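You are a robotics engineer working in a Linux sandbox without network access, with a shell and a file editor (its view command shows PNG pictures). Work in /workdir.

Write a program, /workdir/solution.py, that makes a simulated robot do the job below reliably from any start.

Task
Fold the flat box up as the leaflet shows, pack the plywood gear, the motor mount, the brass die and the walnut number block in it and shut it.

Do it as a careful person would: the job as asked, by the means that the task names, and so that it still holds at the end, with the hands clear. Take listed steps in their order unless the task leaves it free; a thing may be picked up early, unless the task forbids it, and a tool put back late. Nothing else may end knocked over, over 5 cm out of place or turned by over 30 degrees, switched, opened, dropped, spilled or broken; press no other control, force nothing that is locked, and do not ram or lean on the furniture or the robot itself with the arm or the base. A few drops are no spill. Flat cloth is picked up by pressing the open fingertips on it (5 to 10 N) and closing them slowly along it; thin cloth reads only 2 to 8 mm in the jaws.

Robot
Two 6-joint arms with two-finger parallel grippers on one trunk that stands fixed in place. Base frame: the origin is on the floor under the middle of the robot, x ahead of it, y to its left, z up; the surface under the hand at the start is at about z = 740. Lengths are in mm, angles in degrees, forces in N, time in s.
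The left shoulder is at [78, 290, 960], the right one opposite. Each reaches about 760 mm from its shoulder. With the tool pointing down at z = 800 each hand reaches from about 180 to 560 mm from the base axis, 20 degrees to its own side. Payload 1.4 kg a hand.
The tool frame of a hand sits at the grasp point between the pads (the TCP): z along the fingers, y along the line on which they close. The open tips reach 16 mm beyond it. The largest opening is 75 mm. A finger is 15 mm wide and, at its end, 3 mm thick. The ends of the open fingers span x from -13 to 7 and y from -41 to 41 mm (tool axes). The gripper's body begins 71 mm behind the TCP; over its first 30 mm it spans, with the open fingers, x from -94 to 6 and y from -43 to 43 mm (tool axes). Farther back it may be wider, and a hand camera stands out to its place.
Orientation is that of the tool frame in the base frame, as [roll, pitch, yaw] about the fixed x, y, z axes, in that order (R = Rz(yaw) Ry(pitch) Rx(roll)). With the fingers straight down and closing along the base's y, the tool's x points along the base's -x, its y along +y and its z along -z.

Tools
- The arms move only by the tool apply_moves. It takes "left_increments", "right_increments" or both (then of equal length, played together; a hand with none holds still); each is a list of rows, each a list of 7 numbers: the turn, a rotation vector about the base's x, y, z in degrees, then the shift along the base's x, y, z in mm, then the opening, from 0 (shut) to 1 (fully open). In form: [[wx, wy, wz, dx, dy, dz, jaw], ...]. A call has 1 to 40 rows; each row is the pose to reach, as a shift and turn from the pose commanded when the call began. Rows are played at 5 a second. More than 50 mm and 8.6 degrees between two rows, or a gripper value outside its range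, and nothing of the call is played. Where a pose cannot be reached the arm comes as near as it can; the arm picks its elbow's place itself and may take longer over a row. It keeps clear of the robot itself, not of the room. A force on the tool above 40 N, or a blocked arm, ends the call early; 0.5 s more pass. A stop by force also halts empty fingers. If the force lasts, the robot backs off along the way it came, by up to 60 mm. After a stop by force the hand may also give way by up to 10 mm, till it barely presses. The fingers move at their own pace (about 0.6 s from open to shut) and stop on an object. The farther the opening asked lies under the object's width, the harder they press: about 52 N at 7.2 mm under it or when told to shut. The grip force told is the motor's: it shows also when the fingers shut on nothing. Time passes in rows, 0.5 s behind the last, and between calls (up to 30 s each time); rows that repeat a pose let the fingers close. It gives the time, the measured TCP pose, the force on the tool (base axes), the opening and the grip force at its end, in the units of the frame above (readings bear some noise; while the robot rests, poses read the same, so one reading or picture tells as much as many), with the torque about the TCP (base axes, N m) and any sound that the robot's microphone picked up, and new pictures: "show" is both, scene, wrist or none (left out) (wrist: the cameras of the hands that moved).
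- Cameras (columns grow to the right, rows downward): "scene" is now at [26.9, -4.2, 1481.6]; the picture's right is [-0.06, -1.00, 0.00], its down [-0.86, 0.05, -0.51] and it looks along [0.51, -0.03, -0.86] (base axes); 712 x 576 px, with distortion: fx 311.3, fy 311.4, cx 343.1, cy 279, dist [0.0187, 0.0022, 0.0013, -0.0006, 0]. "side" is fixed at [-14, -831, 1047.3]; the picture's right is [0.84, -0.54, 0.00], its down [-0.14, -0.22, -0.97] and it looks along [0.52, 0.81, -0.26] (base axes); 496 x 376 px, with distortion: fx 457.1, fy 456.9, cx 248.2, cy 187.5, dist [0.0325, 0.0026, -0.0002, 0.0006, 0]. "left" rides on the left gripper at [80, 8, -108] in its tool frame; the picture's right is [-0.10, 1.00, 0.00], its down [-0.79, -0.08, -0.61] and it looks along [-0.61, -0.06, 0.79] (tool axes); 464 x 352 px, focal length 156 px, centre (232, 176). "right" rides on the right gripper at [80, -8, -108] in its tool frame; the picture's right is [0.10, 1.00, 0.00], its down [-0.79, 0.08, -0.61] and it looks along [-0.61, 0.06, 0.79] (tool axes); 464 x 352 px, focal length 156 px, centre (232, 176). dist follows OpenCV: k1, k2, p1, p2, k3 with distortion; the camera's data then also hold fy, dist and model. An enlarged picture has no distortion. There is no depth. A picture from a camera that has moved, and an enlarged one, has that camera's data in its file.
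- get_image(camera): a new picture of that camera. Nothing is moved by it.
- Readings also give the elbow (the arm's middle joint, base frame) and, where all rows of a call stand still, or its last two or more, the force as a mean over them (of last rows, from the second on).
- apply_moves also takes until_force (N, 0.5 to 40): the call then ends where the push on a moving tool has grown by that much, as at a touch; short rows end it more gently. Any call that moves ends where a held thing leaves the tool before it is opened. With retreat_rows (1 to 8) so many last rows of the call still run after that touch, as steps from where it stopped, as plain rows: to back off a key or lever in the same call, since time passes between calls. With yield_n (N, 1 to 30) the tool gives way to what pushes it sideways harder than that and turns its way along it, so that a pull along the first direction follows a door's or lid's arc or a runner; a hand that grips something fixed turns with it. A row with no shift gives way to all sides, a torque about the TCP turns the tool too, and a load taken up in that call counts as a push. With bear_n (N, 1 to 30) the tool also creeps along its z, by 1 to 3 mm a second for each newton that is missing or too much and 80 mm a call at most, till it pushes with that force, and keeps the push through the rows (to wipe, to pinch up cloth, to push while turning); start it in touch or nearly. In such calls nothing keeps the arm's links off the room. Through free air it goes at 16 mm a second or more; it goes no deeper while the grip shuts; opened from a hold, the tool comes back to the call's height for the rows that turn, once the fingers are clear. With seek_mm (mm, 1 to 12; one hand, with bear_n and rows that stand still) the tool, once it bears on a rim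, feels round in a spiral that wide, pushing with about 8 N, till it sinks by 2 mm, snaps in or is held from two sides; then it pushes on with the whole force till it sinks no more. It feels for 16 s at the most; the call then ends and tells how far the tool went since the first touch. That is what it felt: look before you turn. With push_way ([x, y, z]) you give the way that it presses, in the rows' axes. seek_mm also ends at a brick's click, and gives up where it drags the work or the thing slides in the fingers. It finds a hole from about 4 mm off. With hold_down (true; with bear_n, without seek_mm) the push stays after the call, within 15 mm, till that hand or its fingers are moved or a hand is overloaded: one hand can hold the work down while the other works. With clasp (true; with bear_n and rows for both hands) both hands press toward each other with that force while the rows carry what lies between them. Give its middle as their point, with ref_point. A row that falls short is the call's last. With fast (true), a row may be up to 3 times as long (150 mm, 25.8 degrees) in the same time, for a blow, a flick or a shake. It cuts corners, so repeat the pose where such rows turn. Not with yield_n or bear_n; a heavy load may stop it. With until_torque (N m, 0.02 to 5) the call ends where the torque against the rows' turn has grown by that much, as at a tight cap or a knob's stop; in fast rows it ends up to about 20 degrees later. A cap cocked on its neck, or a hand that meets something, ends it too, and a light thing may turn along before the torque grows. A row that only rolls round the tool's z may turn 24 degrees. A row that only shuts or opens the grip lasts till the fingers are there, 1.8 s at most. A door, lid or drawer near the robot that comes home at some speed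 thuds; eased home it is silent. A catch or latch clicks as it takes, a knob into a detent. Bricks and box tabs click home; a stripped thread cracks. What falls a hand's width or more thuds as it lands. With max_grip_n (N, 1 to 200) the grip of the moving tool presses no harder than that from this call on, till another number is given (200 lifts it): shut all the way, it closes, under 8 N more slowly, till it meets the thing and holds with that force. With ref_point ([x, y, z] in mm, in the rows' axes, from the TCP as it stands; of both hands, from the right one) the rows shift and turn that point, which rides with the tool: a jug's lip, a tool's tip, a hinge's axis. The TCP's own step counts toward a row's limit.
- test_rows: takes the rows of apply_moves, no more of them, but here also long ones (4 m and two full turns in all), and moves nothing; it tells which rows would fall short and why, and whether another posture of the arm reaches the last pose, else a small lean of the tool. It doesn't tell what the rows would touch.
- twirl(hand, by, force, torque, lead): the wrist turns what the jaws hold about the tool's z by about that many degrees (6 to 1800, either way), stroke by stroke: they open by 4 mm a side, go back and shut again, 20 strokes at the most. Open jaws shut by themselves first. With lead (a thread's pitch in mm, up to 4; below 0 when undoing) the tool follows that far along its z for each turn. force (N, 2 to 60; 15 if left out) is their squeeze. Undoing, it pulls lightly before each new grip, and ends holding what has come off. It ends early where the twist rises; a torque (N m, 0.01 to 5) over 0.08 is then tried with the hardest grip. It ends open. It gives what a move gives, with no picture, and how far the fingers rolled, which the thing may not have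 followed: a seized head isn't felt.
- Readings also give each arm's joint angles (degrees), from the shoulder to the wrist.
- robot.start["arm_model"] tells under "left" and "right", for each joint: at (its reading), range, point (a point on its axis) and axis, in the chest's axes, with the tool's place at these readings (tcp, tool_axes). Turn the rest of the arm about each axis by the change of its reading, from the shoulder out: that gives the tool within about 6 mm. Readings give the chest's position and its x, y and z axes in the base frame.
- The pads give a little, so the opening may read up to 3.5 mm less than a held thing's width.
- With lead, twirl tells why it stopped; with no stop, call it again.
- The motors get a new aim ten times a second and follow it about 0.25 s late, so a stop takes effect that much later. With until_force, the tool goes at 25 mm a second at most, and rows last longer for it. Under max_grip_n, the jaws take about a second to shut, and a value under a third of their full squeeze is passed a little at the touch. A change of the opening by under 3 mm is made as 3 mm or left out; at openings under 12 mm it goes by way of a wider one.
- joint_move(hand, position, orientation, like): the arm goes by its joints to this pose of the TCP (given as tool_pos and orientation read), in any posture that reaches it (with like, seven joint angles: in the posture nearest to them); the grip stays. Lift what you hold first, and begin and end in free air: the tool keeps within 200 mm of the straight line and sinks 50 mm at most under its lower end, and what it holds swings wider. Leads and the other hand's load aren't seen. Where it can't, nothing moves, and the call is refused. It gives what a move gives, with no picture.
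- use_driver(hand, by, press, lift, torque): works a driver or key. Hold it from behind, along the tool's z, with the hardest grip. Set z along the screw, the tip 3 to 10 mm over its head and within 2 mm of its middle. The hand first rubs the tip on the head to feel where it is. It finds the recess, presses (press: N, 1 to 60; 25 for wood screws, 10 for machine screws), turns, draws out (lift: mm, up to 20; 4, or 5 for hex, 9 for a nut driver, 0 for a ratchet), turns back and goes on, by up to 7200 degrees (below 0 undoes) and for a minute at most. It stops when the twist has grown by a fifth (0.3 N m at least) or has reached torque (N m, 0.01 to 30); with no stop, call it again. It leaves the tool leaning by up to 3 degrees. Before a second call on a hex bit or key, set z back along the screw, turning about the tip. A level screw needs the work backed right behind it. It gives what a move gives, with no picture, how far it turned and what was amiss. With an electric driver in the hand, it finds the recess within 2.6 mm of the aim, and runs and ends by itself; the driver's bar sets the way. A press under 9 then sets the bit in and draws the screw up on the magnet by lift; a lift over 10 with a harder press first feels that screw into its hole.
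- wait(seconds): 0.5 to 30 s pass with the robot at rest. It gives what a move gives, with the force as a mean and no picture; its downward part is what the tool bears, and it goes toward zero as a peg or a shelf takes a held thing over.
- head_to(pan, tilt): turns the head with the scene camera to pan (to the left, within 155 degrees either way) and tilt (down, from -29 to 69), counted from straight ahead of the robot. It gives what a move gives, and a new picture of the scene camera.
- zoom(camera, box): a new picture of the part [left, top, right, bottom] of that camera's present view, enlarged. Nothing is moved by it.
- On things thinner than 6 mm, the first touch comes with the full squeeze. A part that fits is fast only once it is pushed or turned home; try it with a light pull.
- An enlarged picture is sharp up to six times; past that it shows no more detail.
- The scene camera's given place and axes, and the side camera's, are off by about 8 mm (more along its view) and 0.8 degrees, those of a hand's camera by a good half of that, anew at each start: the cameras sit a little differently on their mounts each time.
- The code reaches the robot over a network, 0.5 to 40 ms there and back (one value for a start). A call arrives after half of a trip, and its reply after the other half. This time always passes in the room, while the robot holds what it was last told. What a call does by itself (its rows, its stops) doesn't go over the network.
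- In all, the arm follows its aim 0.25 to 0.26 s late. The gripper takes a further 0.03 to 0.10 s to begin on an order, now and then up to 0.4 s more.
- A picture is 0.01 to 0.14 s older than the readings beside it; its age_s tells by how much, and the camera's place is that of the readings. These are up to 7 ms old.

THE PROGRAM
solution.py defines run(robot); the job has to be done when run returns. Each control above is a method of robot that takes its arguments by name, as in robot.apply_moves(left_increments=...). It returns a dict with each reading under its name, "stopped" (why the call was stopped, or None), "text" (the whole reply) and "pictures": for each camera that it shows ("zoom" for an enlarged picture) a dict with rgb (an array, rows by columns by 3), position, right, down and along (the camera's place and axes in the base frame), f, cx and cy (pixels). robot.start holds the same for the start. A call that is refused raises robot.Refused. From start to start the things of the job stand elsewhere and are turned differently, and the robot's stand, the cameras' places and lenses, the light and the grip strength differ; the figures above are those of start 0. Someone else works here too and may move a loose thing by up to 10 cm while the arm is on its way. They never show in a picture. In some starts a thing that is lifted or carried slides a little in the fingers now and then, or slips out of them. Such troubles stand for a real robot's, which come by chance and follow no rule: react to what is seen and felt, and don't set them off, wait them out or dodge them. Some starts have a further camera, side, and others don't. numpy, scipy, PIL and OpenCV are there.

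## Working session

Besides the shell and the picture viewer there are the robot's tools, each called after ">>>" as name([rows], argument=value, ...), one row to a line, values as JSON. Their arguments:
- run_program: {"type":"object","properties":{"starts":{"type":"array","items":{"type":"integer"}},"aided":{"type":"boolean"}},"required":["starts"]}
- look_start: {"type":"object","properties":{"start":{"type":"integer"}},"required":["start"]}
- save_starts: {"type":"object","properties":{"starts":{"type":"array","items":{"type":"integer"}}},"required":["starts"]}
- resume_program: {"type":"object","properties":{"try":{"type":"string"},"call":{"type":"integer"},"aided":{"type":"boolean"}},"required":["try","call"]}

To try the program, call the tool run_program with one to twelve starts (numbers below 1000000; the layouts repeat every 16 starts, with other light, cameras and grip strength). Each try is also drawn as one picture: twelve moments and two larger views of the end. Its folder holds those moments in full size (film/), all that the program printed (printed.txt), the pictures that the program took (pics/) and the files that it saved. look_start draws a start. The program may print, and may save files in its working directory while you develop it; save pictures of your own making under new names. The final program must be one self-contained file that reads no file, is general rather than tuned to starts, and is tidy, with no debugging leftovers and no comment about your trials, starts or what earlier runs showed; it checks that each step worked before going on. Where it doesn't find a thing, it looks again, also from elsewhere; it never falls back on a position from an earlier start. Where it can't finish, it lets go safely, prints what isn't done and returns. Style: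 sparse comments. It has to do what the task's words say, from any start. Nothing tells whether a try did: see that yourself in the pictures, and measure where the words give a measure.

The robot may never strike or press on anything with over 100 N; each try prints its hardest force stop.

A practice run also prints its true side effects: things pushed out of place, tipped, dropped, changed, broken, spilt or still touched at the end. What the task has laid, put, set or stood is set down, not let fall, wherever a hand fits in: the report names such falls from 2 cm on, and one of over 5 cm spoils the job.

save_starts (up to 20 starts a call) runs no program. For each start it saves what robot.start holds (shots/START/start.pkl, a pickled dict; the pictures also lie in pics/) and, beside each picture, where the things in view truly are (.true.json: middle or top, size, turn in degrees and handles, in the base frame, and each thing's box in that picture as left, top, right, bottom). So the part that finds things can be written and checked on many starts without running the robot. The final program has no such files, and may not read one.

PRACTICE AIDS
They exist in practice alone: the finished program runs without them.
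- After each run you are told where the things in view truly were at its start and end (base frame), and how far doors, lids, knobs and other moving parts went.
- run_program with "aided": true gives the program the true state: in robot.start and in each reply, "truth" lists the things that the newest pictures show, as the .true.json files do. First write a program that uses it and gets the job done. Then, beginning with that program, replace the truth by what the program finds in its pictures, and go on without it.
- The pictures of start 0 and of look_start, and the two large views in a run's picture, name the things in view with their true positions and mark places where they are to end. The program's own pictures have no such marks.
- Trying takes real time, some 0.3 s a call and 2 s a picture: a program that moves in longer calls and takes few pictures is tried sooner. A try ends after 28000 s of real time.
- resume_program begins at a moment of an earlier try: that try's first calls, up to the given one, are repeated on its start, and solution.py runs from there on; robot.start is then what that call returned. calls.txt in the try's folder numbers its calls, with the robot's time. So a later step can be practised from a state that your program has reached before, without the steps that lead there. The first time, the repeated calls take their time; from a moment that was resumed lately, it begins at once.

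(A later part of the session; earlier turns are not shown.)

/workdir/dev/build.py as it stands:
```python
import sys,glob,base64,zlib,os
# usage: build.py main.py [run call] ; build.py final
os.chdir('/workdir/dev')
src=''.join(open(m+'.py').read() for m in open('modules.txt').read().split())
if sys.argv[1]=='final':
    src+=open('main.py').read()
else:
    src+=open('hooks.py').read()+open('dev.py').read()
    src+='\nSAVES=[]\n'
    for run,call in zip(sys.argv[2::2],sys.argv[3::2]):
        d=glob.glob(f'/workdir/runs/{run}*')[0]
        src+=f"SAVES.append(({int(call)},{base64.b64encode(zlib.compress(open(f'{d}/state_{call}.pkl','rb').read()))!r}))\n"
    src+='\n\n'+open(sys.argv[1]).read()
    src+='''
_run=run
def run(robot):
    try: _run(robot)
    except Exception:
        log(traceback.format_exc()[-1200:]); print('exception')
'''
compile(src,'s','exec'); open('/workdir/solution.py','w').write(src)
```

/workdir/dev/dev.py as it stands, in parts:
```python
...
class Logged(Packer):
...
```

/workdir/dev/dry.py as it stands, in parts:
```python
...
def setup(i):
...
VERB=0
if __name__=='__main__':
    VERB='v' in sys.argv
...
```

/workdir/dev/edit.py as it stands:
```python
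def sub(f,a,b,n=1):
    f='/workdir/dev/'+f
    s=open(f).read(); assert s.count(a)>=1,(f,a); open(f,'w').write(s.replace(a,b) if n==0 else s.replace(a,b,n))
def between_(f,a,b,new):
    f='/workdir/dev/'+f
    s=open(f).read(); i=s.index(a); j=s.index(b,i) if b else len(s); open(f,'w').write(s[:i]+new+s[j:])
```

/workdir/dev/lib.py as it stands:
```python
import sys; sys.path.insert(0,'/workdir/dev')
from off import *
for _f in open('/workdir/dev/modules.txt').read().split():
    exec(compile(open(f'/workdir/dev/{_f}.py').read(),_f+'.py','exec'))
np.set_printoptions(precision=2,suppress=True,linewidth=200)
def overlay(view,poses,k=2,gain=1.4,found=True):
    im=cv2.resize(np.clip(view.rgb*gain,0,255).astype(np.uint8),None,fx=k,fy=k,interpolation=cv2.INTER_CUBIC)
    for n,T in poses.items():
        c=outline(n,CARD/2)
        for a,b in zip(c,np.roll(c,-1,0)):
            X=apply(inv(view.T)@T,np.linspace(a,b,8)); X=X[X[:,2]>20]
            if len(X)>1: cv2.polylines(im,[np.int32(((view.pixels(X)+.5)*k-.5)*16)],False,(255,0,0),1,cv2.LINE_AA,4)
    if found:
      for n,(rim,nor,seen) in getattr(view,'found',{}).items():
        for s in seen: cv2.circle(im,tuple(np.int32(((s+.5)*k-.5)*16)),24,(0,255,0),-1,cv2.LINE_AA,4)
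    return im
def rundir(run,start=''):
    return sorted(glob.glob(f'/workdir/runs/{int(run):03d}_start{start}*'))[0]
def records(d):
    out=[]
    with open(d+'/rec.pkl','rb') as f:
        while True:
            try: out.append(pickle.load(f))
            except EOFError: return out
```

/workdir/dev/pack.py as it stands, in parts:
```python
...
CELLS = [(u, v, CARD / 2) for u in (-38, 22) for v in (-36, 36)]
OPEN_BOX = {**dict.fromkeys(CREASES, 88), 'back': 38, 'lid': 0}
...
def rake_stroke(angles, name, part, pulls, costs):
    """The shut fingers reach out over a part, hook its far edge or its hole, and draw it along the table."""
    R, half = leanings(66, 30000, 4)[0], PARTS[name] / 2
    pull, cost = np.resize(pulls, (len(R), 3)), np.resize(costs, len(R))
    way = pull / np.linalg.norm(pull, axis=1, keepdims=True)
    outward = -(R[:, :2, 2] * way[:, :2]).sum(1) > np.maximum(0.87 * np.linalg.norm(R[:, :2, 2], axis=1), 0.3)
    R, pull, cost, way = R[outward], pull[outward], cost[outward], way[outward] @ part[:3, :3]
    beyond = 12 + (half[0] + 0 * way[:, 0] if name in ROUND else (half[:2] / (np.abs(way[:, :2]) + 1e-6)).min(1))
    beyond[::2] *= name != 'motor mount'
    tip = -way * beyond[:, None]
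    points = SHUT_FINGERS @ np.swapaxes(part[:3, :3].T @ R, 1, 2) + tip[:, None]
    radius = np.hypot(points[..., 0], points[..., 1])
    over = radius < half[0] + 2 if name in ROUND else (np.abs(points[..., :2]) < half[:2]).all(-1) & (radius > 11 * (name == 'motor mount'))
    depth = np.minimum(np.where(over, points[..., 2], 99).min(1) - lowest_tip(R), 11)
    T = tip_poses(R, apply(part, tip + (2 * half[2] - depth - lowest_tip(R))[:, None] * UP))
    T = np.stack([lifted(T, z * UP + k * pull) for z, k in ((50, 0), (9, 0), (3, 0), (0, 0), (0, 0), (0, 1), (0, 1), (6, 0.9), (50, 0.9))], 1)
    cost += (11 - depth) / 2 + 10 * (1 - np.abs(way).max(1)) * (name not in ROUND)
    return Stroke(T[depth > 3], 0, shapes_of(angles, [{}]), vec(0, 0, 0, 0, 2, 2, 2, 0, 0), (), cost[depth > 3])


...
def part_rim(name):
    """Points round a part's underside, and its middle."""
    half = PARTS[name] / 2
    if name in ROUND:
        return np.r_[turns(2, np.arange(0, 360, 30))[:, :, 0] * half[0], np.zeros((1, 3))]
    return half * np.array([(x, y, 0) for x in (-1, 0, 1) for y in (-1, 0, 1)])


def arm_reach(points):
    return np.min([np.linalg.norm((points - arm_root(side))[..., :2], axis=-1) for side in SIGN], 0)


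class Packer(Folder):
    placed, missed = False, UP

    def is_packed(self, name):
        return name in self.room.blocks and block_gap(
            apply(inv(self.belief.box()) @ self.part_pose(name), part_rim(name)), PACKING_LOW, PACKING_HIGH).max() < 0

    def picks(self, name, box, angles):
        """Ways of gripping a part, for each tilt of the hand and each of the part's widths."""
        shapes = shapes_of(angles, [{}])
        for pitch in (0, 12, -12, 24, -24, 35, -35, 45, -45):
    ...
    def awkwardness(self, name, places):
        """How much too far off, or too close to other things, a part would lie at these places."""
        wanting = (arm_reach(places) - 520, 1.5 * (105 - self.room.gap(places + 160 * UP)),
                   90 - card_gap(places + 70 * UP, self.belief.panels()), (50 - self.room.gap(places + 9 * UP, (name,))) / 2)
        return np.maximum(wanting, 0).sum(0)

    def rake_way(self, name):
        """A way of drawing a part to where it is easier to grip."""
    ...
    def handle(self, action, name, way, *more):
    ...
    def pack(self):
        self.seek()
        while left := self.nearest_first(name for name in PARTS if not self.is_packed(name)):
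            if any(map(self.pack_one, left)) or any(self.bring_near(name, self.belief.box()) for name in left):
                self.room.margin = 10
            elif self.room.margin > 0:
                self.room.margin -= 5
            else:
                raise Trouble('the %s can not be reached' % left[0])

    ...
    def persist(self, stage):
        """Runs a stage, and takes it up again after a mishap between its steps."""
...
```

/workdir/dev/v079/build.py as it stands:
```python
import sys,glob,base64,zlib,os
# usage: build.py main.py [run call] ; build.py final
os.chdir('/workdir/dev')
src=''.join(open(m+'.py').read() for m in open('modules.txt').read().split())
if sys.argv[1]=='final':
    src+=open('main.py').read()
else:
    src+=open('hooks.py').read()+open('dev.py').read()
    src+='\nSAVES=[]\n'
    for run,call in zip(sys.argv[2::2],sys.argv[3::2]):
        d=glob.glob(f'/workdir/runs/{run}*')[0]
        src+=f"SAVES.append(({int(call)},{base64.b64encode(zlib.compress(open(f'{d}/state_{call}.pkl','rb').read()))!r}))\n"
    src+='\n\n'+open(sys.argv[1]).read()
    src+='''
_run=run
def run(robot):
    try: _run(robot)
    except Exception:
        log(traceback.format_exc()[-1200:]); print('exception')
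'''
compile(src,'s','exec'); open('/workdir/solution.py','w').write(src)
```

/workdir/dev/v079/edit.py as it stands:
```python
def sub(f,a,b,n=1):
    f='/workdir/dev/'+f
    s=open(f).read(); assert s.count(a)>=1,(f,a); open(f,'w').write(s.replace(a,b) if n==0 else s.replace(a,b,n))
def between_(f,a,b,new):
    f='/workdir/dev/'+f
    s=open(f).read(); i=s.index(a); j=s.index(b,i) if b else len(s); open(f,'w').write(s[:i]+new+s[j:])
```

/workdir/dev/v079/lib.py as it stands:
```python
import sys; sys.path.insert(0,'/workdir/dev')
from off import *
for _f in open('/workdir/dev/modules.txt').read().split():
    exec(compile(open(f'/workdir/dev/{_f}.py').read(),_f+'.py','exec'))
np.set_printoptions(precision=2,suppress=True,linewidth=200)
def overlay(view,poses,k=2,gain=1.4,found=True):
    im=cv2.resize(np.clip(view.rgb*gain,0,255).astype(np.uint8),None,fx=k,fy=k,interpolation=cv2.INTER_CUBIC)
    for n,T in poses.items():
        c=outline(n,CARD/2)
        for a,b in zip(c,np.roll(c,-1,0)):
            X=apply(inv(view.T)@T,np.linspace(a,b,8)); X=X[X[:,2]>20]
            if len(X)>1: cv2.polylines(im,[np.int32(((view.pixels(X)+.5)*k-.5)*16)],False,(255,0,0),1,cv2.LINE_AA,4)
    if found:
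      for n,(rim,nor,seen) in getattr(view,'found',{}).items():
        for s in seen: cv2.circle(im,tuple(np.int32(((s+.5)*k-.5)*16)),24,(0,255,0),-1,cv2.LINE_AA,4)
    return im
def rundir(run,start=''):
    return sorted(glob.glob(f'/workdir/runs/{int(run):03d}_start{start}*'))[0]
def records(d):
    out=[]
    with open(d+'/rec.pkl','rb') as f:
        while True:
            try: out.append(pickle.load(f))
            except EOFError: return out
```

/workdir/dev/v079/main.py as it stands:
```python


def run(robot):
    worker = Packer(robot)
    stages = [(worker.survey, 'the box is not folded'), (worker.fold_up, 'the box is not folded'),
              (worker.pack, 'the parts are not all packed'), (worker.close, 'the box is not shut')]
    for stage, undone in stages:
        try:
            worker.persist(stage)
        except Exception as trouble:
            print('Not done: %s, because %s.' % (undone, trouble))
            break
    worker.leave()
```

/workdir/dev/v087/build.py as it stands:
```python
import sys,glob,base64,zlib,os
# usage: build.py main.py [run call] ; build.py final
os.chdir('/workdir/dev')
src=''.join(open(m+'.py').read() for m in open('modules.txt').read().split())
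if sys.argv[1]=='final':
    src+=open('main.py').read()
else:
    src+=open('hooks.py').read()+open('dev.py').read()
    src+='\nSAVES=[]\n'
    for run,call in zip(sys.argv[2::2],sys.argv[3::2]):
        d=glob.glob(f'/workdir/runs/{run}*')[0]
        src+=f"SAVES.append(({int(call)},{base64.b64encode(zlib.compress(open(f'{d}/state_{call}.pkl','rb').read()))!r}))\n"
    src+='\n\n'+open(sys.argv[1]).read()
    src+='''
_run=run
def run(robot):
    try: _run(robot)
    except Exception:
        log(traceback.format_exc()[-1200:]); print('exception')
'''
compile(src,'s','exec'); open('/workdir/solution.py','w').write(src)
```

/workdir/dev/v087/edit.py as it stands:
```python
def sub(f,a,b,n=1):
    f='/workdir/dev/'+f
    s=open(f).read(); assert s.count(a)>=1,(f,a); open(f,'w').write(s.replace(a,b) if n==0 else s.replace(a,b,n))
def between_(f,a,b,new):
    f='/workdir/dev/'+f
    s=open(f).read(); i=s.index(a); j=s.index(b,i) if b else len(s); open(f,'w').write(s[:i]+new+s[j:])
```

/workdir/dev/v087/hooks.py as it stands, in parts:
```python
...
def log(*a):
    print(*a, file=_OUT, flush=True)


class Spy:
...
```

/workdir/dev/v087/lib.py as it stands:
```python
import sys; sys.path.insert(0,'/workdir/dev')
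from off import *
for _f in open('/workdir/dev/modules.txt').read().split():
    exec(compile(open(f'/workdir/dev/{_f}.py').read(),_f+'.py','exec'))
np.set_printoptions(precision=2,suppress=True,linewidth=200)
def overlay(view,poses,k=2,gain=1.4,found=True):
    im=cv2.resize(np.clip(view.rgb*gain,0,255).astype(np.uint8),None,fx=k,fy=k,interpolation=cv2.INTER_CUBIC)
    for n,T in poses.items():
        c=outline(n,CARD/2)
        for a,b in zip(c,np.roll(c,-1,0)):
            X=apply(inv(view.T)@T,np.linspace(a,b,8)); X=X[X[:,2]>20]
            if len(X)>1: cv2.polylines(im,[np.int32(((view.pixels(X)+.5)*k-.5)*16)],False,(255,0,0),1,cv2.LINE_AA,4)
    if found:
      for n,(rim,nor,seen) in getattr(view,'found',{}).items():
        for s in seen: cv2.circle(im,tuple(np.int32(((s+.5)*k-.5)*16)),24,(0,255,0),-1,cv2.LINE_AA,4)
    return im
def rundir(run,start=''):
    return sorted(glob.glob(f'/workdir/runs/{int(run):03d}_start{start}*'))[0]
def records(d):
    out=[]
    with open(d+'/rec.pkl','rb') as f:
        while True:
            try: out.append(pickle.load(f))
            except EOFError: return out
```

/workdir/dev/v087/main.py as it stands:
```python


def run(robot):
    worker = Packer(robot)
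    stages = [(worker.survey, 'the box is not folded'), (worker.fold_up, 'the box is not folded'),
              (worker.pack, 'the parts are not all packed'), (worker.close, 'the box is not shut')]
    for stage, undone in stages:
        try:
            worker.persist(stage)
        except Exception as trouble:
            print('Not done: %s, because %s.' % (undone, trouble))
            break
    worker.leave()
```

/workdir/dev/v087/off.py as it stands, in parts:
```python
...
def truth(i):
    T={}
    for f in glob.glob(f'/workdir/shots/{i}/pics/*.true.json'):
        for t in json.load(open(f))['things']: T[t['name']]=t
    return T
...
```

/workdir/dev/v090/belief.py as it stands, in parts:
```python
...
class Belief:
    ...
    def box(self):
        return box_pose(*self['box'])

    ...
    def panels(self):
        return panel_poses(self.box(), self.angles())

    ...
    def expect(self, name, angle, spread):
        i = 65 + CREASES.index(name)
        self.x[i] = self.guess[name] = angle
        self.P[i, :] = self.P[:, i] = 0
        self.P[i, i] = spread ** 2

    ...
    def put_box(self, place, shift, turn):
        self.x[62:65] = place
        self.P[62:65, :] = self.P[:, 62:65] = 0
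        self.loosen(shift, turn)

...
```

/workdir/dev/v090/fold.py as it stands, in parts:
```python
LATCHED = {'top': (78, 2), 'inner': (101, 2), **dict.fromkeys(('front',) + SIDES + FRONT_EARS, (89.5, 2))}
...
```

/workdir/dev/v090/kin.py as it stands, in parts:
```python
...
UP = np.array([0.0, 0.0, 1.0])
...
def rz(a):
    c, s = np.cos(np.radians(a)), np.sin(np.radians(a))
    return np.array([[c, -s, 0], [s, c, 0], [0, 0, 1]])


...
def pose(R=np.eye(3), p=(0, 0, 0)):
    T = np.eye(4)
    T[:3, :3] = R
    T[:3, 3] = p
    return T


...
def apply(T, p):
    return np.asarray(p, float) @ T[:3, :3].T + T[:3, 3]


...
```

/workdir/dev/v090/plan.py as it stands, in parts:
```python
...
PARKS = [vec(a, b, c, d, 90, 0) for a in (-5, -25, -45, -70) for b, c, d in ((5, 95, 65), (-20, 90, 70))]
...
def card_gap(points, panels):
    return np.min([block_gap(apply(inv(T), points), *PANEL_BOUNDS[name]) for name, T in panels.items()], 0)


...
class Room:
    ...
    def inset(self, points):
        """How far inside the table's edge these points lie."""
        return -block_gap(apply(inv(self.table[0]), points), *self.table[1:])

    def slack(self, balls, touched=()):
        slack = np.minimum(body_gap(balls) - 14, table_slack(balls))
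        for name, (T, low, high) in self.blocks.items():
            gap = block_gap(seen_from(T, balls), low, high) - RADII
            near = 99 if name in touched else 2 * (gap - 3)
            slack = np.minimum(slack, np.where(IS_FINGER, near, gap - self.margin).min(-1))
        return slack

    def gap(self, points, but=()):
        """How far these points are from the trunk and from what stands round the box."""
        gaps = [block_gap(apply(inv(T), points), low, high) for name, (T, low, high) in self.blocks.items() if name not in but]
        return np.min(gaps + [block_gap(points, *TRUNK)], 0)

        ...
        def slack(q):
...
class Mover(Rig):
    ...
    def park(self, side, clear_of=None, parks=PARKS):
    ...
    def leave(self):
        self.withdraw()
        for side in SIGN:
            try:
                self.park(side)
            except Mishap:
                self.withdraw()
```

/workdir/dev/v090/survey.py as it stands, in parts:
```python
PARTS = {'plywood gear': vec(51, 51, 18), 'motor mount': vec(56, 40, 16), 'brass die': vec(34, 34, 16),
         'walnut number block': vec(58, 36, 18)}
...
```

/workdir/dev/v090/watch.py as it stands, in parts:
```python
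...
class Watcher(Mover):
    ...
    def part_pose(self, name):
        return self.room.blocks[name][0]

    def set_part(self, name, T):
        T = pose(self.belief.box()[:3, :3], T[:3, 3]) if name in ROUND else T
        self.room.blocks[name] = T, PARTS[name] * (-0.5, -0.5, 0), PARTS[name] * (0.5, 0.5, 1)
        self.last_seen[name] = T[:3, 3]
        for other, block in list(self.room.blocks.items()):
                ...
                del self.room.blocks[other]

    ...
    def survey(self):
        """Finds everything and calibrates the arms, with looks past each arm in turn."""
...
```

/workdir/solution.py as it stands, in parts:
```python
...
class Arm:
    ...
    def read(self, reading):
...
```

View /tmp/a.png

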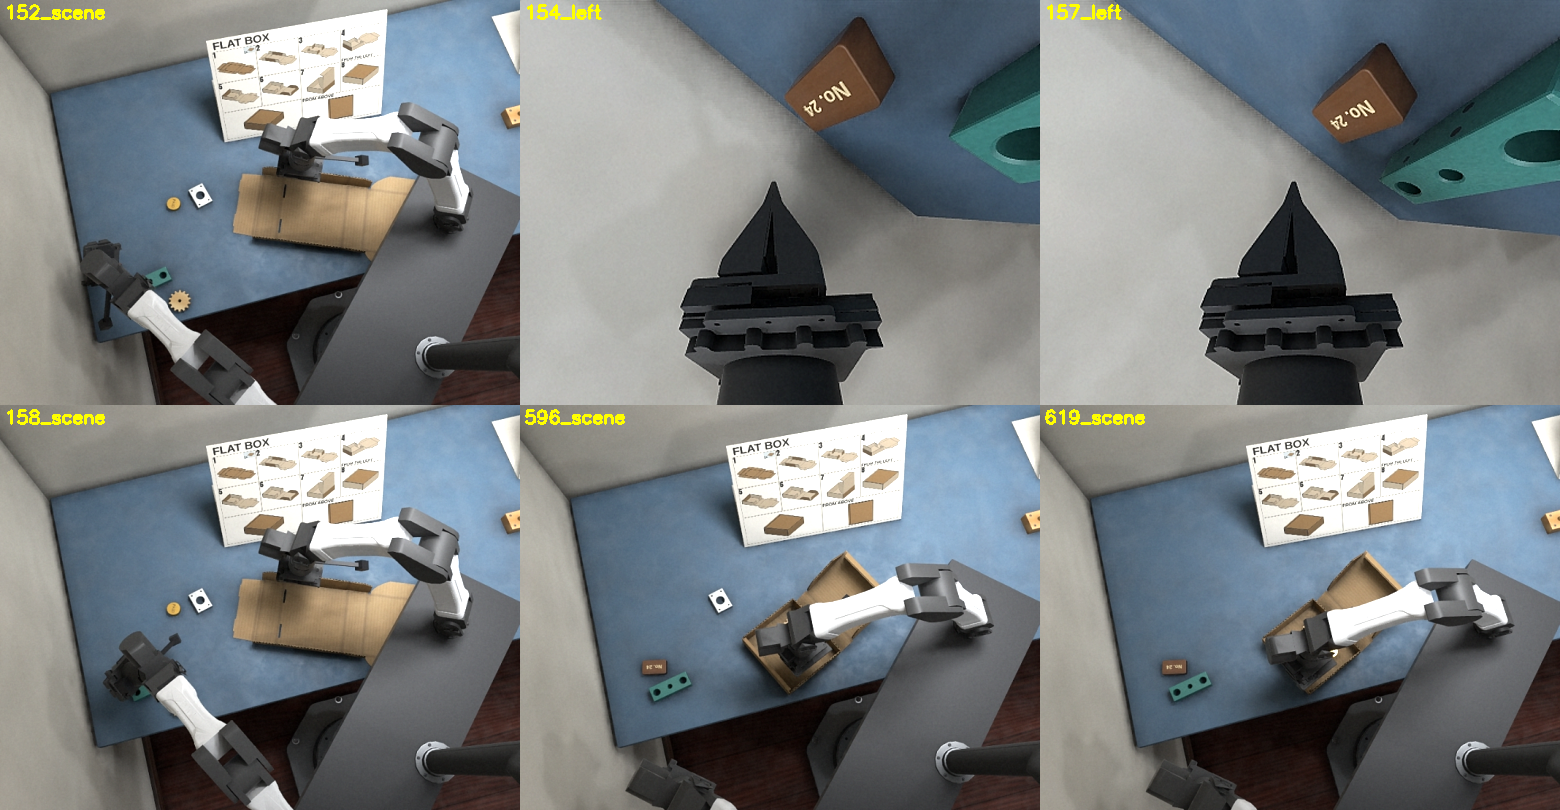

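```bash
cd /workdir/dev; export OMP_NUM_THREADS=1 OPENBLAS_NUM_THREADS=1; cat > h4.py <<'E'
"""Packing one part from hard places."""
from dry import *
import dry, copy
CACHE={}
def case(seed):
    rng=np.random.default_rng(seed)
    while True:
        i=int(rng.integers(16))
        if i not in CACHE: CACHE[i]=setup(i)
        w=copy.deepcopy(CACHE[i]); name=list(PARTS)[rng.integers(4)]
        p0=w.part_pose(list(PARTS)[rng.integers(4)])[:3,3]
        for n in PARTS: del w.room.blocks[n]
        w.belief.put_box((390,-70 if i not in (1,8,11) else -50,75),.1,.1)
        for n,a in {**OPEN_BOX,**{k:v[0] for k,v in LATCHED.items()}}.items(): w.belief.expect(n,a,1)
        for k in range(20):
            p=p0+rz(rng.uniform(0,360))[:,0]*rng.uniform(30,100); T=pose(rz(rng.uniform(0,360)),p); rim=apply(T,part_rim(name))+5*UP
            if w.room.gap(rim).min()>4 and w.room.inset(rim).min()>2 and card_gap(rim,w.belief.panels()).min()>45 and (arm_reach(p)>620 or w.room.gap(p+5*UP)<60): break
        else: continue
        cells=list(rng.permutation(4))
        for n in PARTS: w.set_part(n,T if n==name else w.belief.box()@pose(p=CELLS[cells.pop()]))
        return i,w,name
if __name__=='__main__':
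  a,b,c=map(int,sys.argv[1:4]); bad=0
  for seed in (range(a,b,c) if len(sys.argv)<5 else map(int,sys.argv[4:])):
    t0=time.time(); i,w,name=case(seed); p=w.part_pose(name)[:3,3]; head='%d L%d %s %s r%.0f g%.0f'%(seed,i,name.split()[-1],p[:2].round(),arm_reach(p),w.room.gap(p+5*UP,(name,)))
    try:
        for side in ('left','right'): w.park(side,parks=PARKS[::-1])
        w.persist(w.pack); r='ok'
    except Trouble as e: r='FAIL %s r%.0f'%(w.part_pose(name)[:2,3].round(),arm_reach(w.part_pose(name)[:3,3])); bad+=1
    print(head,r,' '.join(w.notes).replace(name.split()[-1],''),'%.0fs'%(time.time()-t0),flush=True)
E
(timeout 560 python3 h4.py 0 100 2 > /tmp/o0 2>&1 & timeout 560 python3 h4.py 1 100 2 > /tmp/o1 2>&1; wait); cat /tmp/o0 /tmp/o1 > /tmp/old.txt; grep -c " ok " /tmp/old.txt; grep -v " ok " /tmp/old.txt | cut -c1-200
```

```text
93
62 L14 die [754.  14.] r750 g143 FAIL [754.  14.] r750  5s
98 L5 block [784.  78.] r758 g76 FAIL [784.  78.] r758  5s
23 L0 die [795. -83.] r767 g221 FAIL [795. -83.] r767  7s
53 L12 gear [739.  26.] r732 g90 FAIL [739.  26.] r732  6s
69 L0 die [796.  78.] r769 g114 FAIL [796.  78.] r769  6s
81 L0 mount [760. -18.] r755 g207 FAIL [760. -18.] r755  6s
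93 L15 block [748.  -3.] r749 g159 FAIL [748.  -3.] r749  6s
```

```bash
cd /workdir/dev; export OMP_NUM_THREADS=1 OPENBLAS_NUM_THREADS=1; python3 - <<'E'
from edit import *
sub('h4.py',"""            p=p0+rz(rng.uniform(0,360))[:,0]*rng.uniform(30,100);""","""            if seed>=1000 and 'thing' in w.room.blocks: p0=w.room.blocks['thing'][0][:3,3]
            p=p0+rz(rng.uniform(0,360))[:,0]*rng.uniform(30,100);""")
sub('h4.py',"(arm_reach(p)>620 or w.room.gap(p+5*UP)<60)","((arm_reach(p)>620 or w.room.gap(p+5*UP)<60) if seed<1000 else arm_reach(p)>540 and w.room.gap(p+5*UP)<50)")
E
(timeout 560 python3 h4.py 1000 1100 2 > /tmp/o0 2>&1 & timeout 560 python3 h4.py 1001 1100 2 > /tmp/o1 2>&1; wait); cat /tmp/o0 /tmp/o1 > /tmp/old2.txt; grep -c " ok " /tmp/old2.txt; grep -v " ok " /tmp/old2.txt | cut -c1-200
```

```text
98
1015 L9 mount [591. 159.] r549 g40 FAIL [547. 184.] r501 rakeL18 rakeL14 7s
1017 L15 block [666. 150.] r624 g43 FAIL [666. 150.] r624  2s
```

```bash
cd /workdir/dev; export OMP_NUM_THREADS=1 OPENBLAS_NUM_THREADS=1; python3 - <<'E'
from edit import *
sub('pack.py','''    """The shut fingers reach out over a part, hook its far edge or its hole, and draw it along the table."""''',
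'''    """The shut fingers reach out over a part, hook its far edge or its hole, and draw it along the table;
    second best, they push it from the side."""''')
sub('pack.py',"""    R, pull, cost, way = R[outward], pull[outward], cost[outward], way[outward] @ part[:3, :3]
""","""    keep = outward | (np.arange(len(R)) < 5000)
    R, pull, cost, way = R[keep], pull[keep], (cost + 12 * ~outward)[keep], way[keep] @ part[:3, :3]
""")
sub('pack.py',"    placed, missed = False, UP\n","    placed, missed, dead_ends = False, UP, ()\n")
sub('pack.py',"""(50 - self.room.gap(places + 9 * UP, (name,))) / 2)
""","""(60 - self.room.gap(places + 9 * UP, (name,))) * 0.7,
                   *(35 - np.linalg.norm(places - end, axis=-1) / 2 for end in self.dead_ends))
""")
sub('pack.py','''"""How much too far off, or too close to other things, a part would lie at these places."""''','''"""How much too far off, or too close to other things or to a dead end, a part would lie at these places."""''')
sub('pack.py',"""                self.room.margin -= 5
""","""                self.room.margin -= 2.5
                self.dead_ends += tuple(self.part_pose(name)[:3, 3] for name in left)
""")
E
(timeout 570 python3 h4.py 1000 1100 1 > /tmp/new2.txt 2>&1 & timeout 570 python3 h4.py 0 100 1 > /tmp/new.txt 2>&1; wait); for f in new new2; do grep -c " ok " /tmp/$f.txt; grep -v " ok " /tmp/$f.txt | cut -c1-200; done; for f in old new old2 new2; do echo $f $(wc -l < /tmp/$f.txt) rakes $(grep " ok " /tmp/$f.txt | grep -o rake | wc -l) low $(grep -oE "rake[LR](-[0-9]+|[0-5]) " /tmp/$f.txt | wc -l); done
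```

```text
96
23 L0 die [795. -83.] r767 g221 FAIL [795. -83.] r767  25s
62 L14 die [754.  14.] r750 g143 FAIL [754.  14.] r750  25s
69 L0 die [796.  78.] r769 g114 FAIL [796.  78.] r769  24s
98 L5 block [784.  78.] r758 g76 FAIL [784.  78.] r758  25s
100
old 100 rakes 55 low 3
new 100 rakes 66 low 8
old2 100 rakes 18 low 1
new2 100 rakes 24 low 2
```

```bash
cd /workdir/dev; export OMP_NUM_THREADS=1 OPENBLAS_NUM_THREADS=1; cat r_all.py r_short.py; sed -n 1,83p dev.py; sed -n 99,200p dev.py
```

```text
def run(robot):
    staged(Logged(Spy(robot)))
def run(robot):
    Logged.limit = 800
    staged(Logged(Spy(robot)))


_REC = open('rec.pkl', 'wb')


def record(*a):
    pickle.dump(a, _REC); _REC.flush()


class Logged(Packer):
    limit = 1e9

    def view(self, name, picture):
        view = super().view(name, picture)
        view.call = self.robot.calls
        record('view', view.call, name, getattr(view, 'q', None), getattr(view, 'lag', None), self.robot.angles(), self.robot.box(),
               {n: t for n, t in self.robot.fresh.items() if not n.startswith('flat box ')})
        return view

    def send(self, rows, options):
        self.robot.before = {side: arm.command for side, arm in self.arms.items()}
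        return super().send(rows, options)

    def fit(self, view, *a):
        record('fit', view.call, self.belief.x.copy(), np.float32(self.belief.P), dict(self.belief.guess))
        ok = super().fit(view, *a)
        if not ok:
            log('      fit refused', view.call, view.name)
        return ok

    def locate(self, *a):
        ok = super().locate(*a)
        log('      locate', ok, self.belief['box'], self.robot.box())
        return ok

    def status(self):
        b, true, told = self.belief, self.robot.angles(), self.__dict__.setdefault('told', {})
        out = []
        for n in CREASES:
            t = true.get(n, np.nan)
            if abs(b[n] - told.get(n, 0)) > 1.5 or abs(t - b[n]) > 5.5:
                out.append('%s %.0f/%.0f%s' % (brief(n), b[n], t, '!' * int(abs(t - b[n]) > 4) + '?' * int(b.spread(n) > 3.5)))
                told[n] = b[n]
        t = self.robot.box()
        return 'box %.0f,%.0f,%.0f' % tuple(b['box']) + (' e%.0f,%.0f,%.1f' % tuple((b['box'] - t + 180) % 360 - 180) if t is not None else '') + ' | ' + ' '.join(out)

    def measure(self, side):
        save(self)
        call, n = self.robot.calls, self.glances
        super().measure(side)
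        log('    m%d g%d' % (call, self.glances - n), self.status())

    def settle_for(self, names):
        if len(names): log('      settle for', names)
        super().settle_for(names)

    def plan(self, choices, box):
        found = super().plan(choices, box)
        self.score = found and found[0]
        return found

    def stamp(self, *a):
        log('[%d t%.0f w%.0f]' % (self.robot.calls, self.robot.t, time.time() - _T0), *a)
        if time.time() - _T0 > self.limit:
            raise SystemError('time')

    def take(self, steps):
        save(self)
        self.began, before = self.robot.calls, Counter(self.tries)
        self.steps = before
        ok = super().take(steps)
        if not ok: self.stamp('no way for', steps)
        return ok

    def attempt(self, action, changes, way, *more):
        what = list(self.tries - self.steps)[:1] if action.__name__ != 'carry' else ('carry', more[0][:2, 3], np.degrees(np.arctan2(more[0][1, 0], more[0][0, 0])).round())
        self.stamp('s%d' % self.began, *what, way.side, '%.0f' % way.score, '%.0f' % self.score if self.score else '')
        super().attempt(action, changes, way, *more)

    def handle(self, action, name, way, *more):
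        self.stamp(action.__name__, name, way.side, '%.0f' % way.score, *(['%.0f' % more[0].score, more[1]] if more else []))
        super().handle(action, name, way, *more)
        save(self)

    def best_places(self, *a):
        t = time.process_time()
        r = super().best_places(*a)
        log('    places %.0fs' % (time.process_time() - t), [(round(a), len(p)) for a, b, p, c in r[:4]])
        return r

    def relocate(self, step):
        save(self)
        self.began = self.robot.calls
        self.stamp('relocate', step)
        super().relocate(step)

    def survey(self):
        super().survey()
        self.stamp('surveyed', self.status(), ' '.join('%s %.0f,%.0f' % (n.split()[-1], *b[0][:2, 3]) for n, b in self.room.blocks.items() if not n.startswith('wall')))

    def pack(self):
        save(self)
        self.stamp('pack')
        super().pack()


def logged(stage):
    def call():
        try: stage()
        except Exception as e:
            log('  STAGE MISHAP', type(e).__name__, str(e)[:150], [f.name for f in traceback.extract_tb(e.__traceback__)][1:])
            raise
    return call


def staged(worker, first=0, last=4):
    try:
        for stage in (worker.survey, worker.fold_up, worker.pack, worker.close)[first:last]:
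            worker.persist(logged(stage))
        worker.stamp('finished')
        print('finished')
    except (Trouble, worker.robot.Refused) as trouble:
        log('TROUBLE', trouble, [f.name for f in traceback.extract_tb(trouble.__traceback__)][1:])
        print('trouble', trouble)
    worker.leave()
    worker.picture('scene')
    log('end', worker.robot.t, {brief(n): round(a) for n, a in worker.robot.angles().items()})


def watch_rows(w, names=ROLL):
    force = w.force

    def spy(side, goal, *a, **k):
        call = w.robot.calls
        behind = force(side, goal, *a, **k)
        w.robot.get_image(camera='scene')
        t, r = w.robot.angles(), w.reply
        log('      [%s n%d b%.0f F%.0f]' % ('/'.join('%.0f' % t.get(n, -99) for n in names), w.robot.calls - call - 1, behind, np.linalg.norm(r[side + '_contact_force'])))
        return behind
    w.force = spy


def spoil(w):
    """A shut that leaves the flap outside."""
    step = ('shut', 'lid')
    found = w.plan(strokes_for(step, w.belief.angles()), w.belief.box())
    if not found: return

    def bad_shut(way, holder):
        side, T = way.side, w.pin(way, holder)
        H = w.belief.box() @ holder.T
        w.follow(side, T[:10], 0)
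        w.follow(holder.side, H[[10, 11, 18]], 0, mm=8)
        w.follow(side, T[10:18], 0)
        w.force(side, T[18], 0, 14, 3)
        w.follow(side, [T[19]] * 3, 0, -8 * UP)
        w.robot.wait(seconds=8)
        w.arms[side].load[:] = 0
        w.follow(side, T[19:], 0)
        w.follow(side, T[9::-1], 0, mm=25)
    w.attempt(bad_shut, outcome(step, w.belief.angles()), *found[1:])
```

```bash
cd /workdir/dev; cat > r_push.py <<'E'
_rake_stroke = rake_stroke
def rake_stroke(*a):
    s = _rake_stroke(*a)
    pull = (s.T[:, 5] - s.T[:, 4])[:, :2, 3]; z = s.T[:, 4, :2, 2]
    keep = ~(-(z * pull).sum(1) / np.linalg.norm(pull, axis=1) > np.maximum(0.87 * np.linalg.norm(z, axis=1), 0.3))
    s.T, s.slack, s.cost = s.T[keep], s.slack[keep], s.cost[keep]
    return s


def run(robot):
    w = Logged(Spy(robot))
    w.survey()
    for name in list(PARTS) * 2:
        p = w.part_pose(name)[:3, 3]
        w.dead_ends = (p, p)
        way = w.rake_way(name)
        if not way:
            log('no way', name); continue
        T = w.belief.box() @ way.T
        pull = (T[5] - T[4])[:2, 3]
        t0 = np.array(w.robot.truth[name]['centre'][:2])
        w.handle(w.rake, name, way)
        t = w.robot.truth[name]
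        log('   PUSH', name, 'r%.0f' % arm_reach(p), 'z', np.round(T[4, :3, 2], 2).tolist(), 'asked', pull.round(), 'got', np.array(t['centre'][:2]) - t0, 'z', t['centre'][2], t.get('tilt'))
    w.leave()
E
python3 build.py r_push.py
```

```text
(no output)
```

>>> run_program(starts=[143,128], aided=true)

```text
start 143: the program ran to its end; ended at 254 s after 92 calls; force stops 0; side effects: none; picture: runs/091_start143/film.png
truly, at the start (base frame, mm): flat box middle [345.0, -180.0, 741.0], turned 112.0 degrees; plywood gear middle [511.0, 93.0, 749.0], turned -29.0 degrees; flat box inside top [344.0, -181.0, 743.0], turned 112.0 degrees; motor mount middle [609.0, -89.0, 748.0], turned 149.0 degrees; brass die middle [656.0, -37.0, 748.0], turned 114.0 degrees; walnut number block middle [710.0, 95.0, 749.0], turned 30.0 degrees; flat box back wall middle [246.0, -220.0, 741.0], turned to -0.0 degrees (shut 90.0, open 0.0); flat box left side middle [387.0, -284.0, 741.0], turned to 0.0 degrees (shut 90.0, open 0.0); flat box left back ear middle [288.0, -324.0, 741.0], turned to 0.0 degrees (shut 90.0, open 0.0); flat box front wall middle [445.0, -140.0, 741.0], turned to -0.0 degrees (shut 90.0, open 0.0); flat box right side middle [303.0, -76.0, 741.0], turned to 0.0 degrees (shut 90.0, open 0.0); flat box right back ear middle [204.0, -116.0, 741.0], turned to 0.0 degrees (shut 90.0, open 0.0); flat box left front ear middle [487.0, -244.0, 741.0], turned to -0.0 degrees (shut 90.0, open 0.0); flat box lid middle [151.0, -258.0, 741.0], turned to 0.0 degrees (shut 90.0, open 0.0); flat box wall top middle [471.0, -129.0, 741.0], turned to -0.0 degrees (shut 90.0, open 0.0); flat box left lid wing middle [186.0, -354.0, 741.0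], turned to 0.0 degrees (shut 90.0, open 0.0)
truly, at the end (base frame, mm): flat box middle [345.0, -180.0, 741.0], turned 112.0 degrees; plywood gear middle [472.0, 85.0, 749.0], turned -12.0 degrees; flat box inside top [344.0, -181.0, 743.0], turned 112.0 degrees; motor mount middle [599.0, -120.0, 748.0], turned 118.0 degrees; brass die middle [597.0, -26.0, 748.0], turned 115.0 degrees; walnut number block middle [694.0, 81.0, 749.0], turned 32.0 degrees; flat box left side middle [387.0, -284.0, 741.0], turned to 0.0 degrees (shut 90.0, open 0.0); flat box left back ear middle [288.0, -324.0, 741.0], turned to 0.0 degrees (shut 90.0, open 0.0); box leaflet middle [541.0, -462.0, 873.0], turned -139.0 degrees; flat box left front ear middle [487.0, -244.0, 741.0], turned to -0.0 degrees (shut 90.0, open 0.0); flat box back wall middle [246.0, -220.0, 741.0], turned to -0.0 degrees (shut 90.0, open 0.0); flat box left lid wing middle [186.0, -354.0, 741.0], turned to 0.0 degrees (shut 90.0, open 0.0); flat box front wall middle [445.0, -140.0, 741.0], turned to -0.0 degrees (shut 90.0, open 0.0); flat box lid middle [151.0, -258.0, 741.0], turned to 0.0 degrees (shut 90.0, open 0.0); flat box wall top middle [471.0, -129.0, 741.0], turned to -0.0 degrees (shut 90.0, open 0.0); carriage middle [594.0, 163.0, 754.0], turned -124.0 degrees
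truly, parts that move: flat box back wall turns from 90 (shut) to 0 (open) degrees: -0 at the start, -0 to -0 on the way, -0 at the end; flat box left side turns from 90 (shut) to 0 (open) degrees: 0 at the start, 0 to 0 on the way, 0 at the end; flat box left back ear turns from 90 (shut) to 0 (open) degrees: 0 at the start, 0 to 0 on the way, 0 at the end; flat box front wall turns from 90 (shut) to 0 (open) degrees: -0 at the start, -0 to -0 on the way, -0 at the end; flat box right side turns from 90 (shut) to 0 (open) degrees: 0 at the start, 0 to 0 on the way, 0 at the end; flat box right back ear turns from 90 (shut) to 0 (open) degrees: 0 at the start, 0 to 0 on the way, 0 at the end; flat box left front ear turns from 90 (shut) to 0 (open) degrees: -0 at the start, -0 to -0 on the way, -0 at the end; flat box lid turns from 90 (shut) to 0 (open) degrees: 0 at the start, 0 to 0 on the way, 0 at the end

start 128: the program ran to its end; ended at 257 s after 94 calls; force stops 0; side effects: none; picture: runs/091_start128/film.png
truly, at the start (base frame, mm): flat box middle [368.0, -81.0, 741.0], turned 158.0 degrees; plywood gear middle [698.0, 20.0, 749.0], turned 1.0 degrees; flat box inside top [368.0, -83.0, 743.0], turned 158.0 degrees; motor mount middle [769.0, -110.0, 748.0], turned 160.0 degrees; brass die middle [742.0, 139.0, 748.0], turned -130.0 degrees; walnut number block middle [573.0, 48.0, 749.0], turned 91.0 degrees; flat box right front ear middle [305.0, 60.0, 741.0], turned to -0.0 degrees (shut 90.0, open 0.0); flat box lid flap middle [254.0, -366.0, 741.0], turned to 0.0 degrees (shut 90.0, open 0.0); box leaflet middle [482.0, -419.0, 873.0], turned -145.0 degrees; flat box inner wall middle [430.0, 71.0, 741.0], turned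 to -0.0 degrees (shut 90.0, open 0.0); flat box wall top middle [419.0, 45.0, 741.0], turned to -0.0 degrees (shut 90.0, open 0.0); flat box front wall middle [408.0, 18.0, 741.0], turned to -0.0 degrees (shut 90.0, open 0.0); flat box right side middle [264.0, -39.0, 741.0], turned to 0.0 degrees (shut 90.0, open 0.0); flat box lid middle [290.0, -275.0, 741.0], turned to 0.0 degrees (shut 90.0, open 0.0); flat box left lid wing middle [383.0, -316.0, 741.0], turned to 0.0 degrees (shut 90.0, open 0.0); flat box right lid wing middle [195.0, -240.0, 741.0], turned to 0.0 degrees (shut 90.0, open 0.0)
truly, at the end (base frame, mm): flat box middle [368.0, -81.0, 741.0], turned 158.0 degrees; plywood gear middle [689.0, 21.0, 749.0], turned 4.0 degrees; flat box inside top [368.0, -83.0, 743.0], turned 158.0 degrees; motor mount middle [770.0, -144.0, 748.0], turned 159.0 degrees; brass die middle [707.0, 168.0, 748.0], turned -101.0 degrees; walnut number block middle [544.0, 136.0, 749.0], turned 60.0 degrees; box leaflet middle [482.0, -419.0, 873.0], turned -145.0 degrees; flat box left lid wing middle [383.0, -316.0, 741.0], turned to 0.0 degrees (shut 90.0, open 0.0); flat box lid middle [290.0, -275.0, 741.0], turned to 0.0 degrees (shut 90.0, open 0.0); flat box lid flap middle [254.0, -366.0, 741.0], turned to 0.0 degrees (shut 90.0, open 0.0); flat box left back ear middle [432.0, -222.0, 741.0], turned to 0.0 degrees (shut 90.0, open 0.0); flat box back wall middle [328.0, -181.0, 741.0], turned to -0.0 degrees (shut 90.0, open 0.0); flat box right lid wing middle [195.0, -240.0, 741.0], turned to 0.0 degrees (shut 90.0, open 0.0); carriage middle [594.0, 233.0, 754.0], turned -124.0 degrees; flat box left side middle [472.0, -123.0, 741.0], turned to 0.0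 degrees (shut 90.0, open 0.0); flat box right back ear middle [225.0, -138.0, 741.0], turned to 0.0 degrees (shut 90.0, open 0.0)
truly, parts that move: flat box right front ear turns from 90 (shut) to 0 (open) degrees: -0 at the start, -0 to -0 on the way, -0 at the end; flat box lid flap turns from 90 (shut) to 0 (open) degrees: 0 at the start, 0 to 0 on the way, 0 at the end; flat box inner wall turns from 90 (shut) to 0 (open) degrees: -0 at the start, -0 to -0 on the way, -0 at the end; flat box wall top turns from 90 (shut) to 0 (open) degrees: -0 at the start, -0 to -0 on the way, -0 at the end; flat box front wall turns from 90 (shut) to 0 (open) degrees: -0 at the start, -0 to -0 on the way, -0 at the end; flat box right side turns from 90 (shut) to 0 (open) degrees: 0 at the start, 0 to 0 on the way, 0 at the end; flat box lid turns from 90 (shut) to 0 (open) degrees: 0 at the start, 0 to 0 on the way, 0 at the end; flat box left lid wing turns from 90 (shut) to 0 (open) degrees: 0 at the start, 0 to 0 on the way, 0 at the end
```

```bash
cd /workdir/runs; for d in 091_*; do echo == $d; grep -E "PUSH|no way|MISHAP|>>|rake|Error" $d/log.txt | cut -c1-200; done
```

```text
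== 091_start128
[46 t96 w170] rake plywood gear left 7
   PUSH plywood gear r684 z [0.67, -0.25, -0.7] asked [-32. -56.] got [ -2. -44.] z 749.0 0
[51 t115 w193] rake motor mount right -3
   PUSH motor mount r736 z [0.82, -0.17, -0.54] asked [  0. -65.] got [  0. -58.] z 748.0 0
[57 t138 w218] rake brass die left 10
   PUSH brass die r686 z [0.82, -0.08, -0.57] asked [-42. -50.] got [ -5. -23.] z 748.0 0
[62 t154 w239] rake walnut number block left 17
   PUSH walnut number block r559 z [0.69, -0.26, -0.68] asked [-11.  64.] got [17. 48.] z 749.0 0
[68 t177 w268] rake plywood gear right 14
   PUSH plywood gear r698 z [0.78, 0.2, -0.59] asked [-32.  56.] got [-7. 45.] z 749.0 0
[74 t199 w297] rake motor mount right -7
   PUSH motor mount r726 z [0.83, -0.16, -0.53] asked [ 0. 30.] got [ 1. 24.] z 748.0 0
[79 t211 w323] rake brass die left 8
   PUSH brass die r691 z [0.71, -0.31, -0.63] asked [-32.  56.] got [-30.  52.] z 748.0 0
[85 t233 w356] rake walnut number block left 16
   PUSH walnut number block r554 z [0.69, 0.2, -0.69] asked [-50.  42.] got [-46.  40.] z 749.0 0
== 091_start143
[46 t102 w180] rake plywood gear left 13
   PUSH plywood gear r488 z [0.26, -0.61, -0.75] asked [-56.  32.] got [-54.  29.] z 749.0 0
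[51 t123 w201] rake motor mount right 17
   PUSH motor mount r592 z [0.65, 0.38, -0.66] asked [-22. -61.] got [-20. -59.] z 748.0 0
[56 t142 w221] rake brass die left 15
   PUSH brass die r655 z [0.58, -0.55, -0.6] asked [-50. -42.] got [-1. -6.] z 748.0 0
[62 t159 w243] rake walnut number block left 6
   PUSH walnut number block r671 z [0.65, 0.04, -0.76] asked [-33. -56.] got [  6. -32.] z 749.0 0
[67 t179 w271] rake plywood gear left 12
   PUSH plywood gear r425 z [0.34, -0.45, -0.83] asked [-11. -64.] got [ 15. -37.] z 749.0 0
[72 t196 w297] rake motor mount right 10
   PUSH motor mount r549 z [0.47, 0.14, -0.87] asked [-11.  64.] got [10. 28.] z 748.0 0
[77 t213 w324] rake brass die right 13
   PUSH brass die r653 z [0.74, 0.2, -0.64] asked [-61.  22.] got [-58.  17.] z 748.0 0
[82 t227 w348] rake walnut number block left 3
   PUSH walnut number block r689 z [0.76, -0.27, -0.6] asked [-19.  23.] got [-22.  18.] z 749.0 0
```

```bash
cd /workdir/dev; export OMP_NUM_THREADS=1 OPENBLAS_NUM_THREADS=1; python3 build.py final; cat > chk.py <<'E'
import ast,re,collections
src=open('/workdir/solution.py').read(); t=ast.parse(src)
loads=collections.Counter()
for n in ast.walk(t):
    if isinstance(n,ast.Name) and isinstance(n.ctx,ast.Load): loads[n.id]+=1
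    if isinstance(n,ast.Attribute) and isinstance(n.ctx,ast.Load): loads[n.attr]+=1
    if isinstance(n,ast.Constant) and isinstance(n.value,str): loads[n.value]+=1
defs=set()
for n in ast.walk(t):
    if isinstance(n,(ast.FunctionDef,ast.ClassDef)): defs.add(n.name)
    if isinstance(n,ast.Name) and isinstance(n.ctx,ast.Store): defs.add(n.id)
    if isinstance(n,ast.Attribute) and isinstance(n.ctx,ast.Store): defs.add(n.attr)
    if isinstance(n,ast.alias): defs.add((n.asname or n.name).split('.')[0])
print('unused',[d for d in defs if not loads[d]])
for f in ast.walk(t):
    if isinstance(f,ast.FunctionDef):
        used={n.id for n in ast.walk(f) if isinstance(n,ast.Name) and isinstance(n.ctx,ast.Load)}
        un=[n.id for n in ast.walk(f) if isinstance(n,ast.Name) and isinstance(n.ctx,ast.Store) and n.id not in used and n.id!='_']+[a.arg for a in f.args.args if a.arg not in used and a.arg!='self']
        if un: print(f.name,un)
print('open/print',re.findall(r'.*\b(?:open|print|truth)\(.*',src))
print('longest',max(map(len,src.split('\n'))))
E
python3 chk.py; grep -n "#" ../solution.py | cut -c1-190; sed -n 1,30p ../solution.py; timeout 280 python3 dry.py 15 2>&1 | cut -c1-600
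```

```text
unused ['surprise', '__getitem__']
is_gone ['low']
best_places ['count']
open/print ["            print('Not done: %s, because %s.' % (undone, trouble))"]
longest 156
110:# Balls (x, y, z, radius) in the tool's frame; a finger's y counts from its pad.
276:# On the flat blank: x along the crease, y outward over its panel.
517:    value = np.minimum(value, value * np.clip(5 * facing / distance, 0.3, 1))  # a panel seen edge-on shares its edge with others
546:# Ranges of tint and hue.
693:# Joint zeros, camera mount, sag per N m, arm mount, play in the gears.
914:            lean /= max(1, strides(fk(self.side, self.aim), fk(self.side, self.aim + lean), 108, 90))  # a longer lead passes for a blocked arm
1327:    if group == ROLL:  # once the front wall has sprung back, so has its fold
1623:        angles = {**angles, 'front_ear+': 110, 'front_ear-': 110}  # they give way to the finger's back
1812:    work.T[:, :2] = lifted(work.T[:, :2], 4 * UP)  # tips that lead the way dig in if they graze the table
1913:    if 'ear' in name:  # the back wall jams under an ear that stands out over its crease
2030:            for opening in (14, 9.8):  # the jaws leave out small changes, and a tight pinch keeps the tabs from their slots
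2117:# Room for the parts in the box's frame, clear of the ears, the wings and the flap.
import re
from collections import Counter
from contextlib import contextmanager, suppress
from itertools import product, takewhile

import numpy as np
import cv2
from scipy.spatial.transform import Rotation
from scipy import ndimage

SIGN = {'left': -1.0, 'right': 1.0}
Q_LOW = np.array([-148.0, -88.0, 2.0, -88.0, 2.0, -118.0])
Q_HIGH = np.array([173.0, 118.0, 175.0, 88.0, 178.0, 118.0])
UPPER, FORE, FORE_BEND, WRIST = 264.0, 252.24, 13.76, 74.0
TCP_IN_WRIST = np.array([44.0, 0.0, 166.3])
UP = np.array([0.0, 0.0, 1.0])


def vec(*a):
    return np.array(a, float)


def unit(v):
    v = np.asarray(v, float)
    return v / np.linalg.norm(v)


def rx(a):
    c, s = np.cos(np.radians(a)), np.sin(np.radians(a))
    return np.array([[1, 0, 0], [0, c, -s], [0, s, c]])
== 15 [ 345. -180.   22.]
   places 22s [(173, 17), (173, 17), (171, 17), (171, 17)]
   prR15 beR14 prR15 beR14 gearL8>(506,168) rakeblockL9 rakeblockL10 rakeblockL18 rakeblockL22 rakeblockL18 blockR6>(254,-490) CARRYR16(400,-60,74) prL-3 swR30 swR25 swL31 swL20 roL12 prR16 beR12 prR10 beR8 beR16 prR16 beR13 beR16 liR21 swR16 pkR14/16 pkL11/13 pkR-5/-3 pkR-8/-3 shR27
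   robot 648 s, 212 calls, cpu 71 s
```

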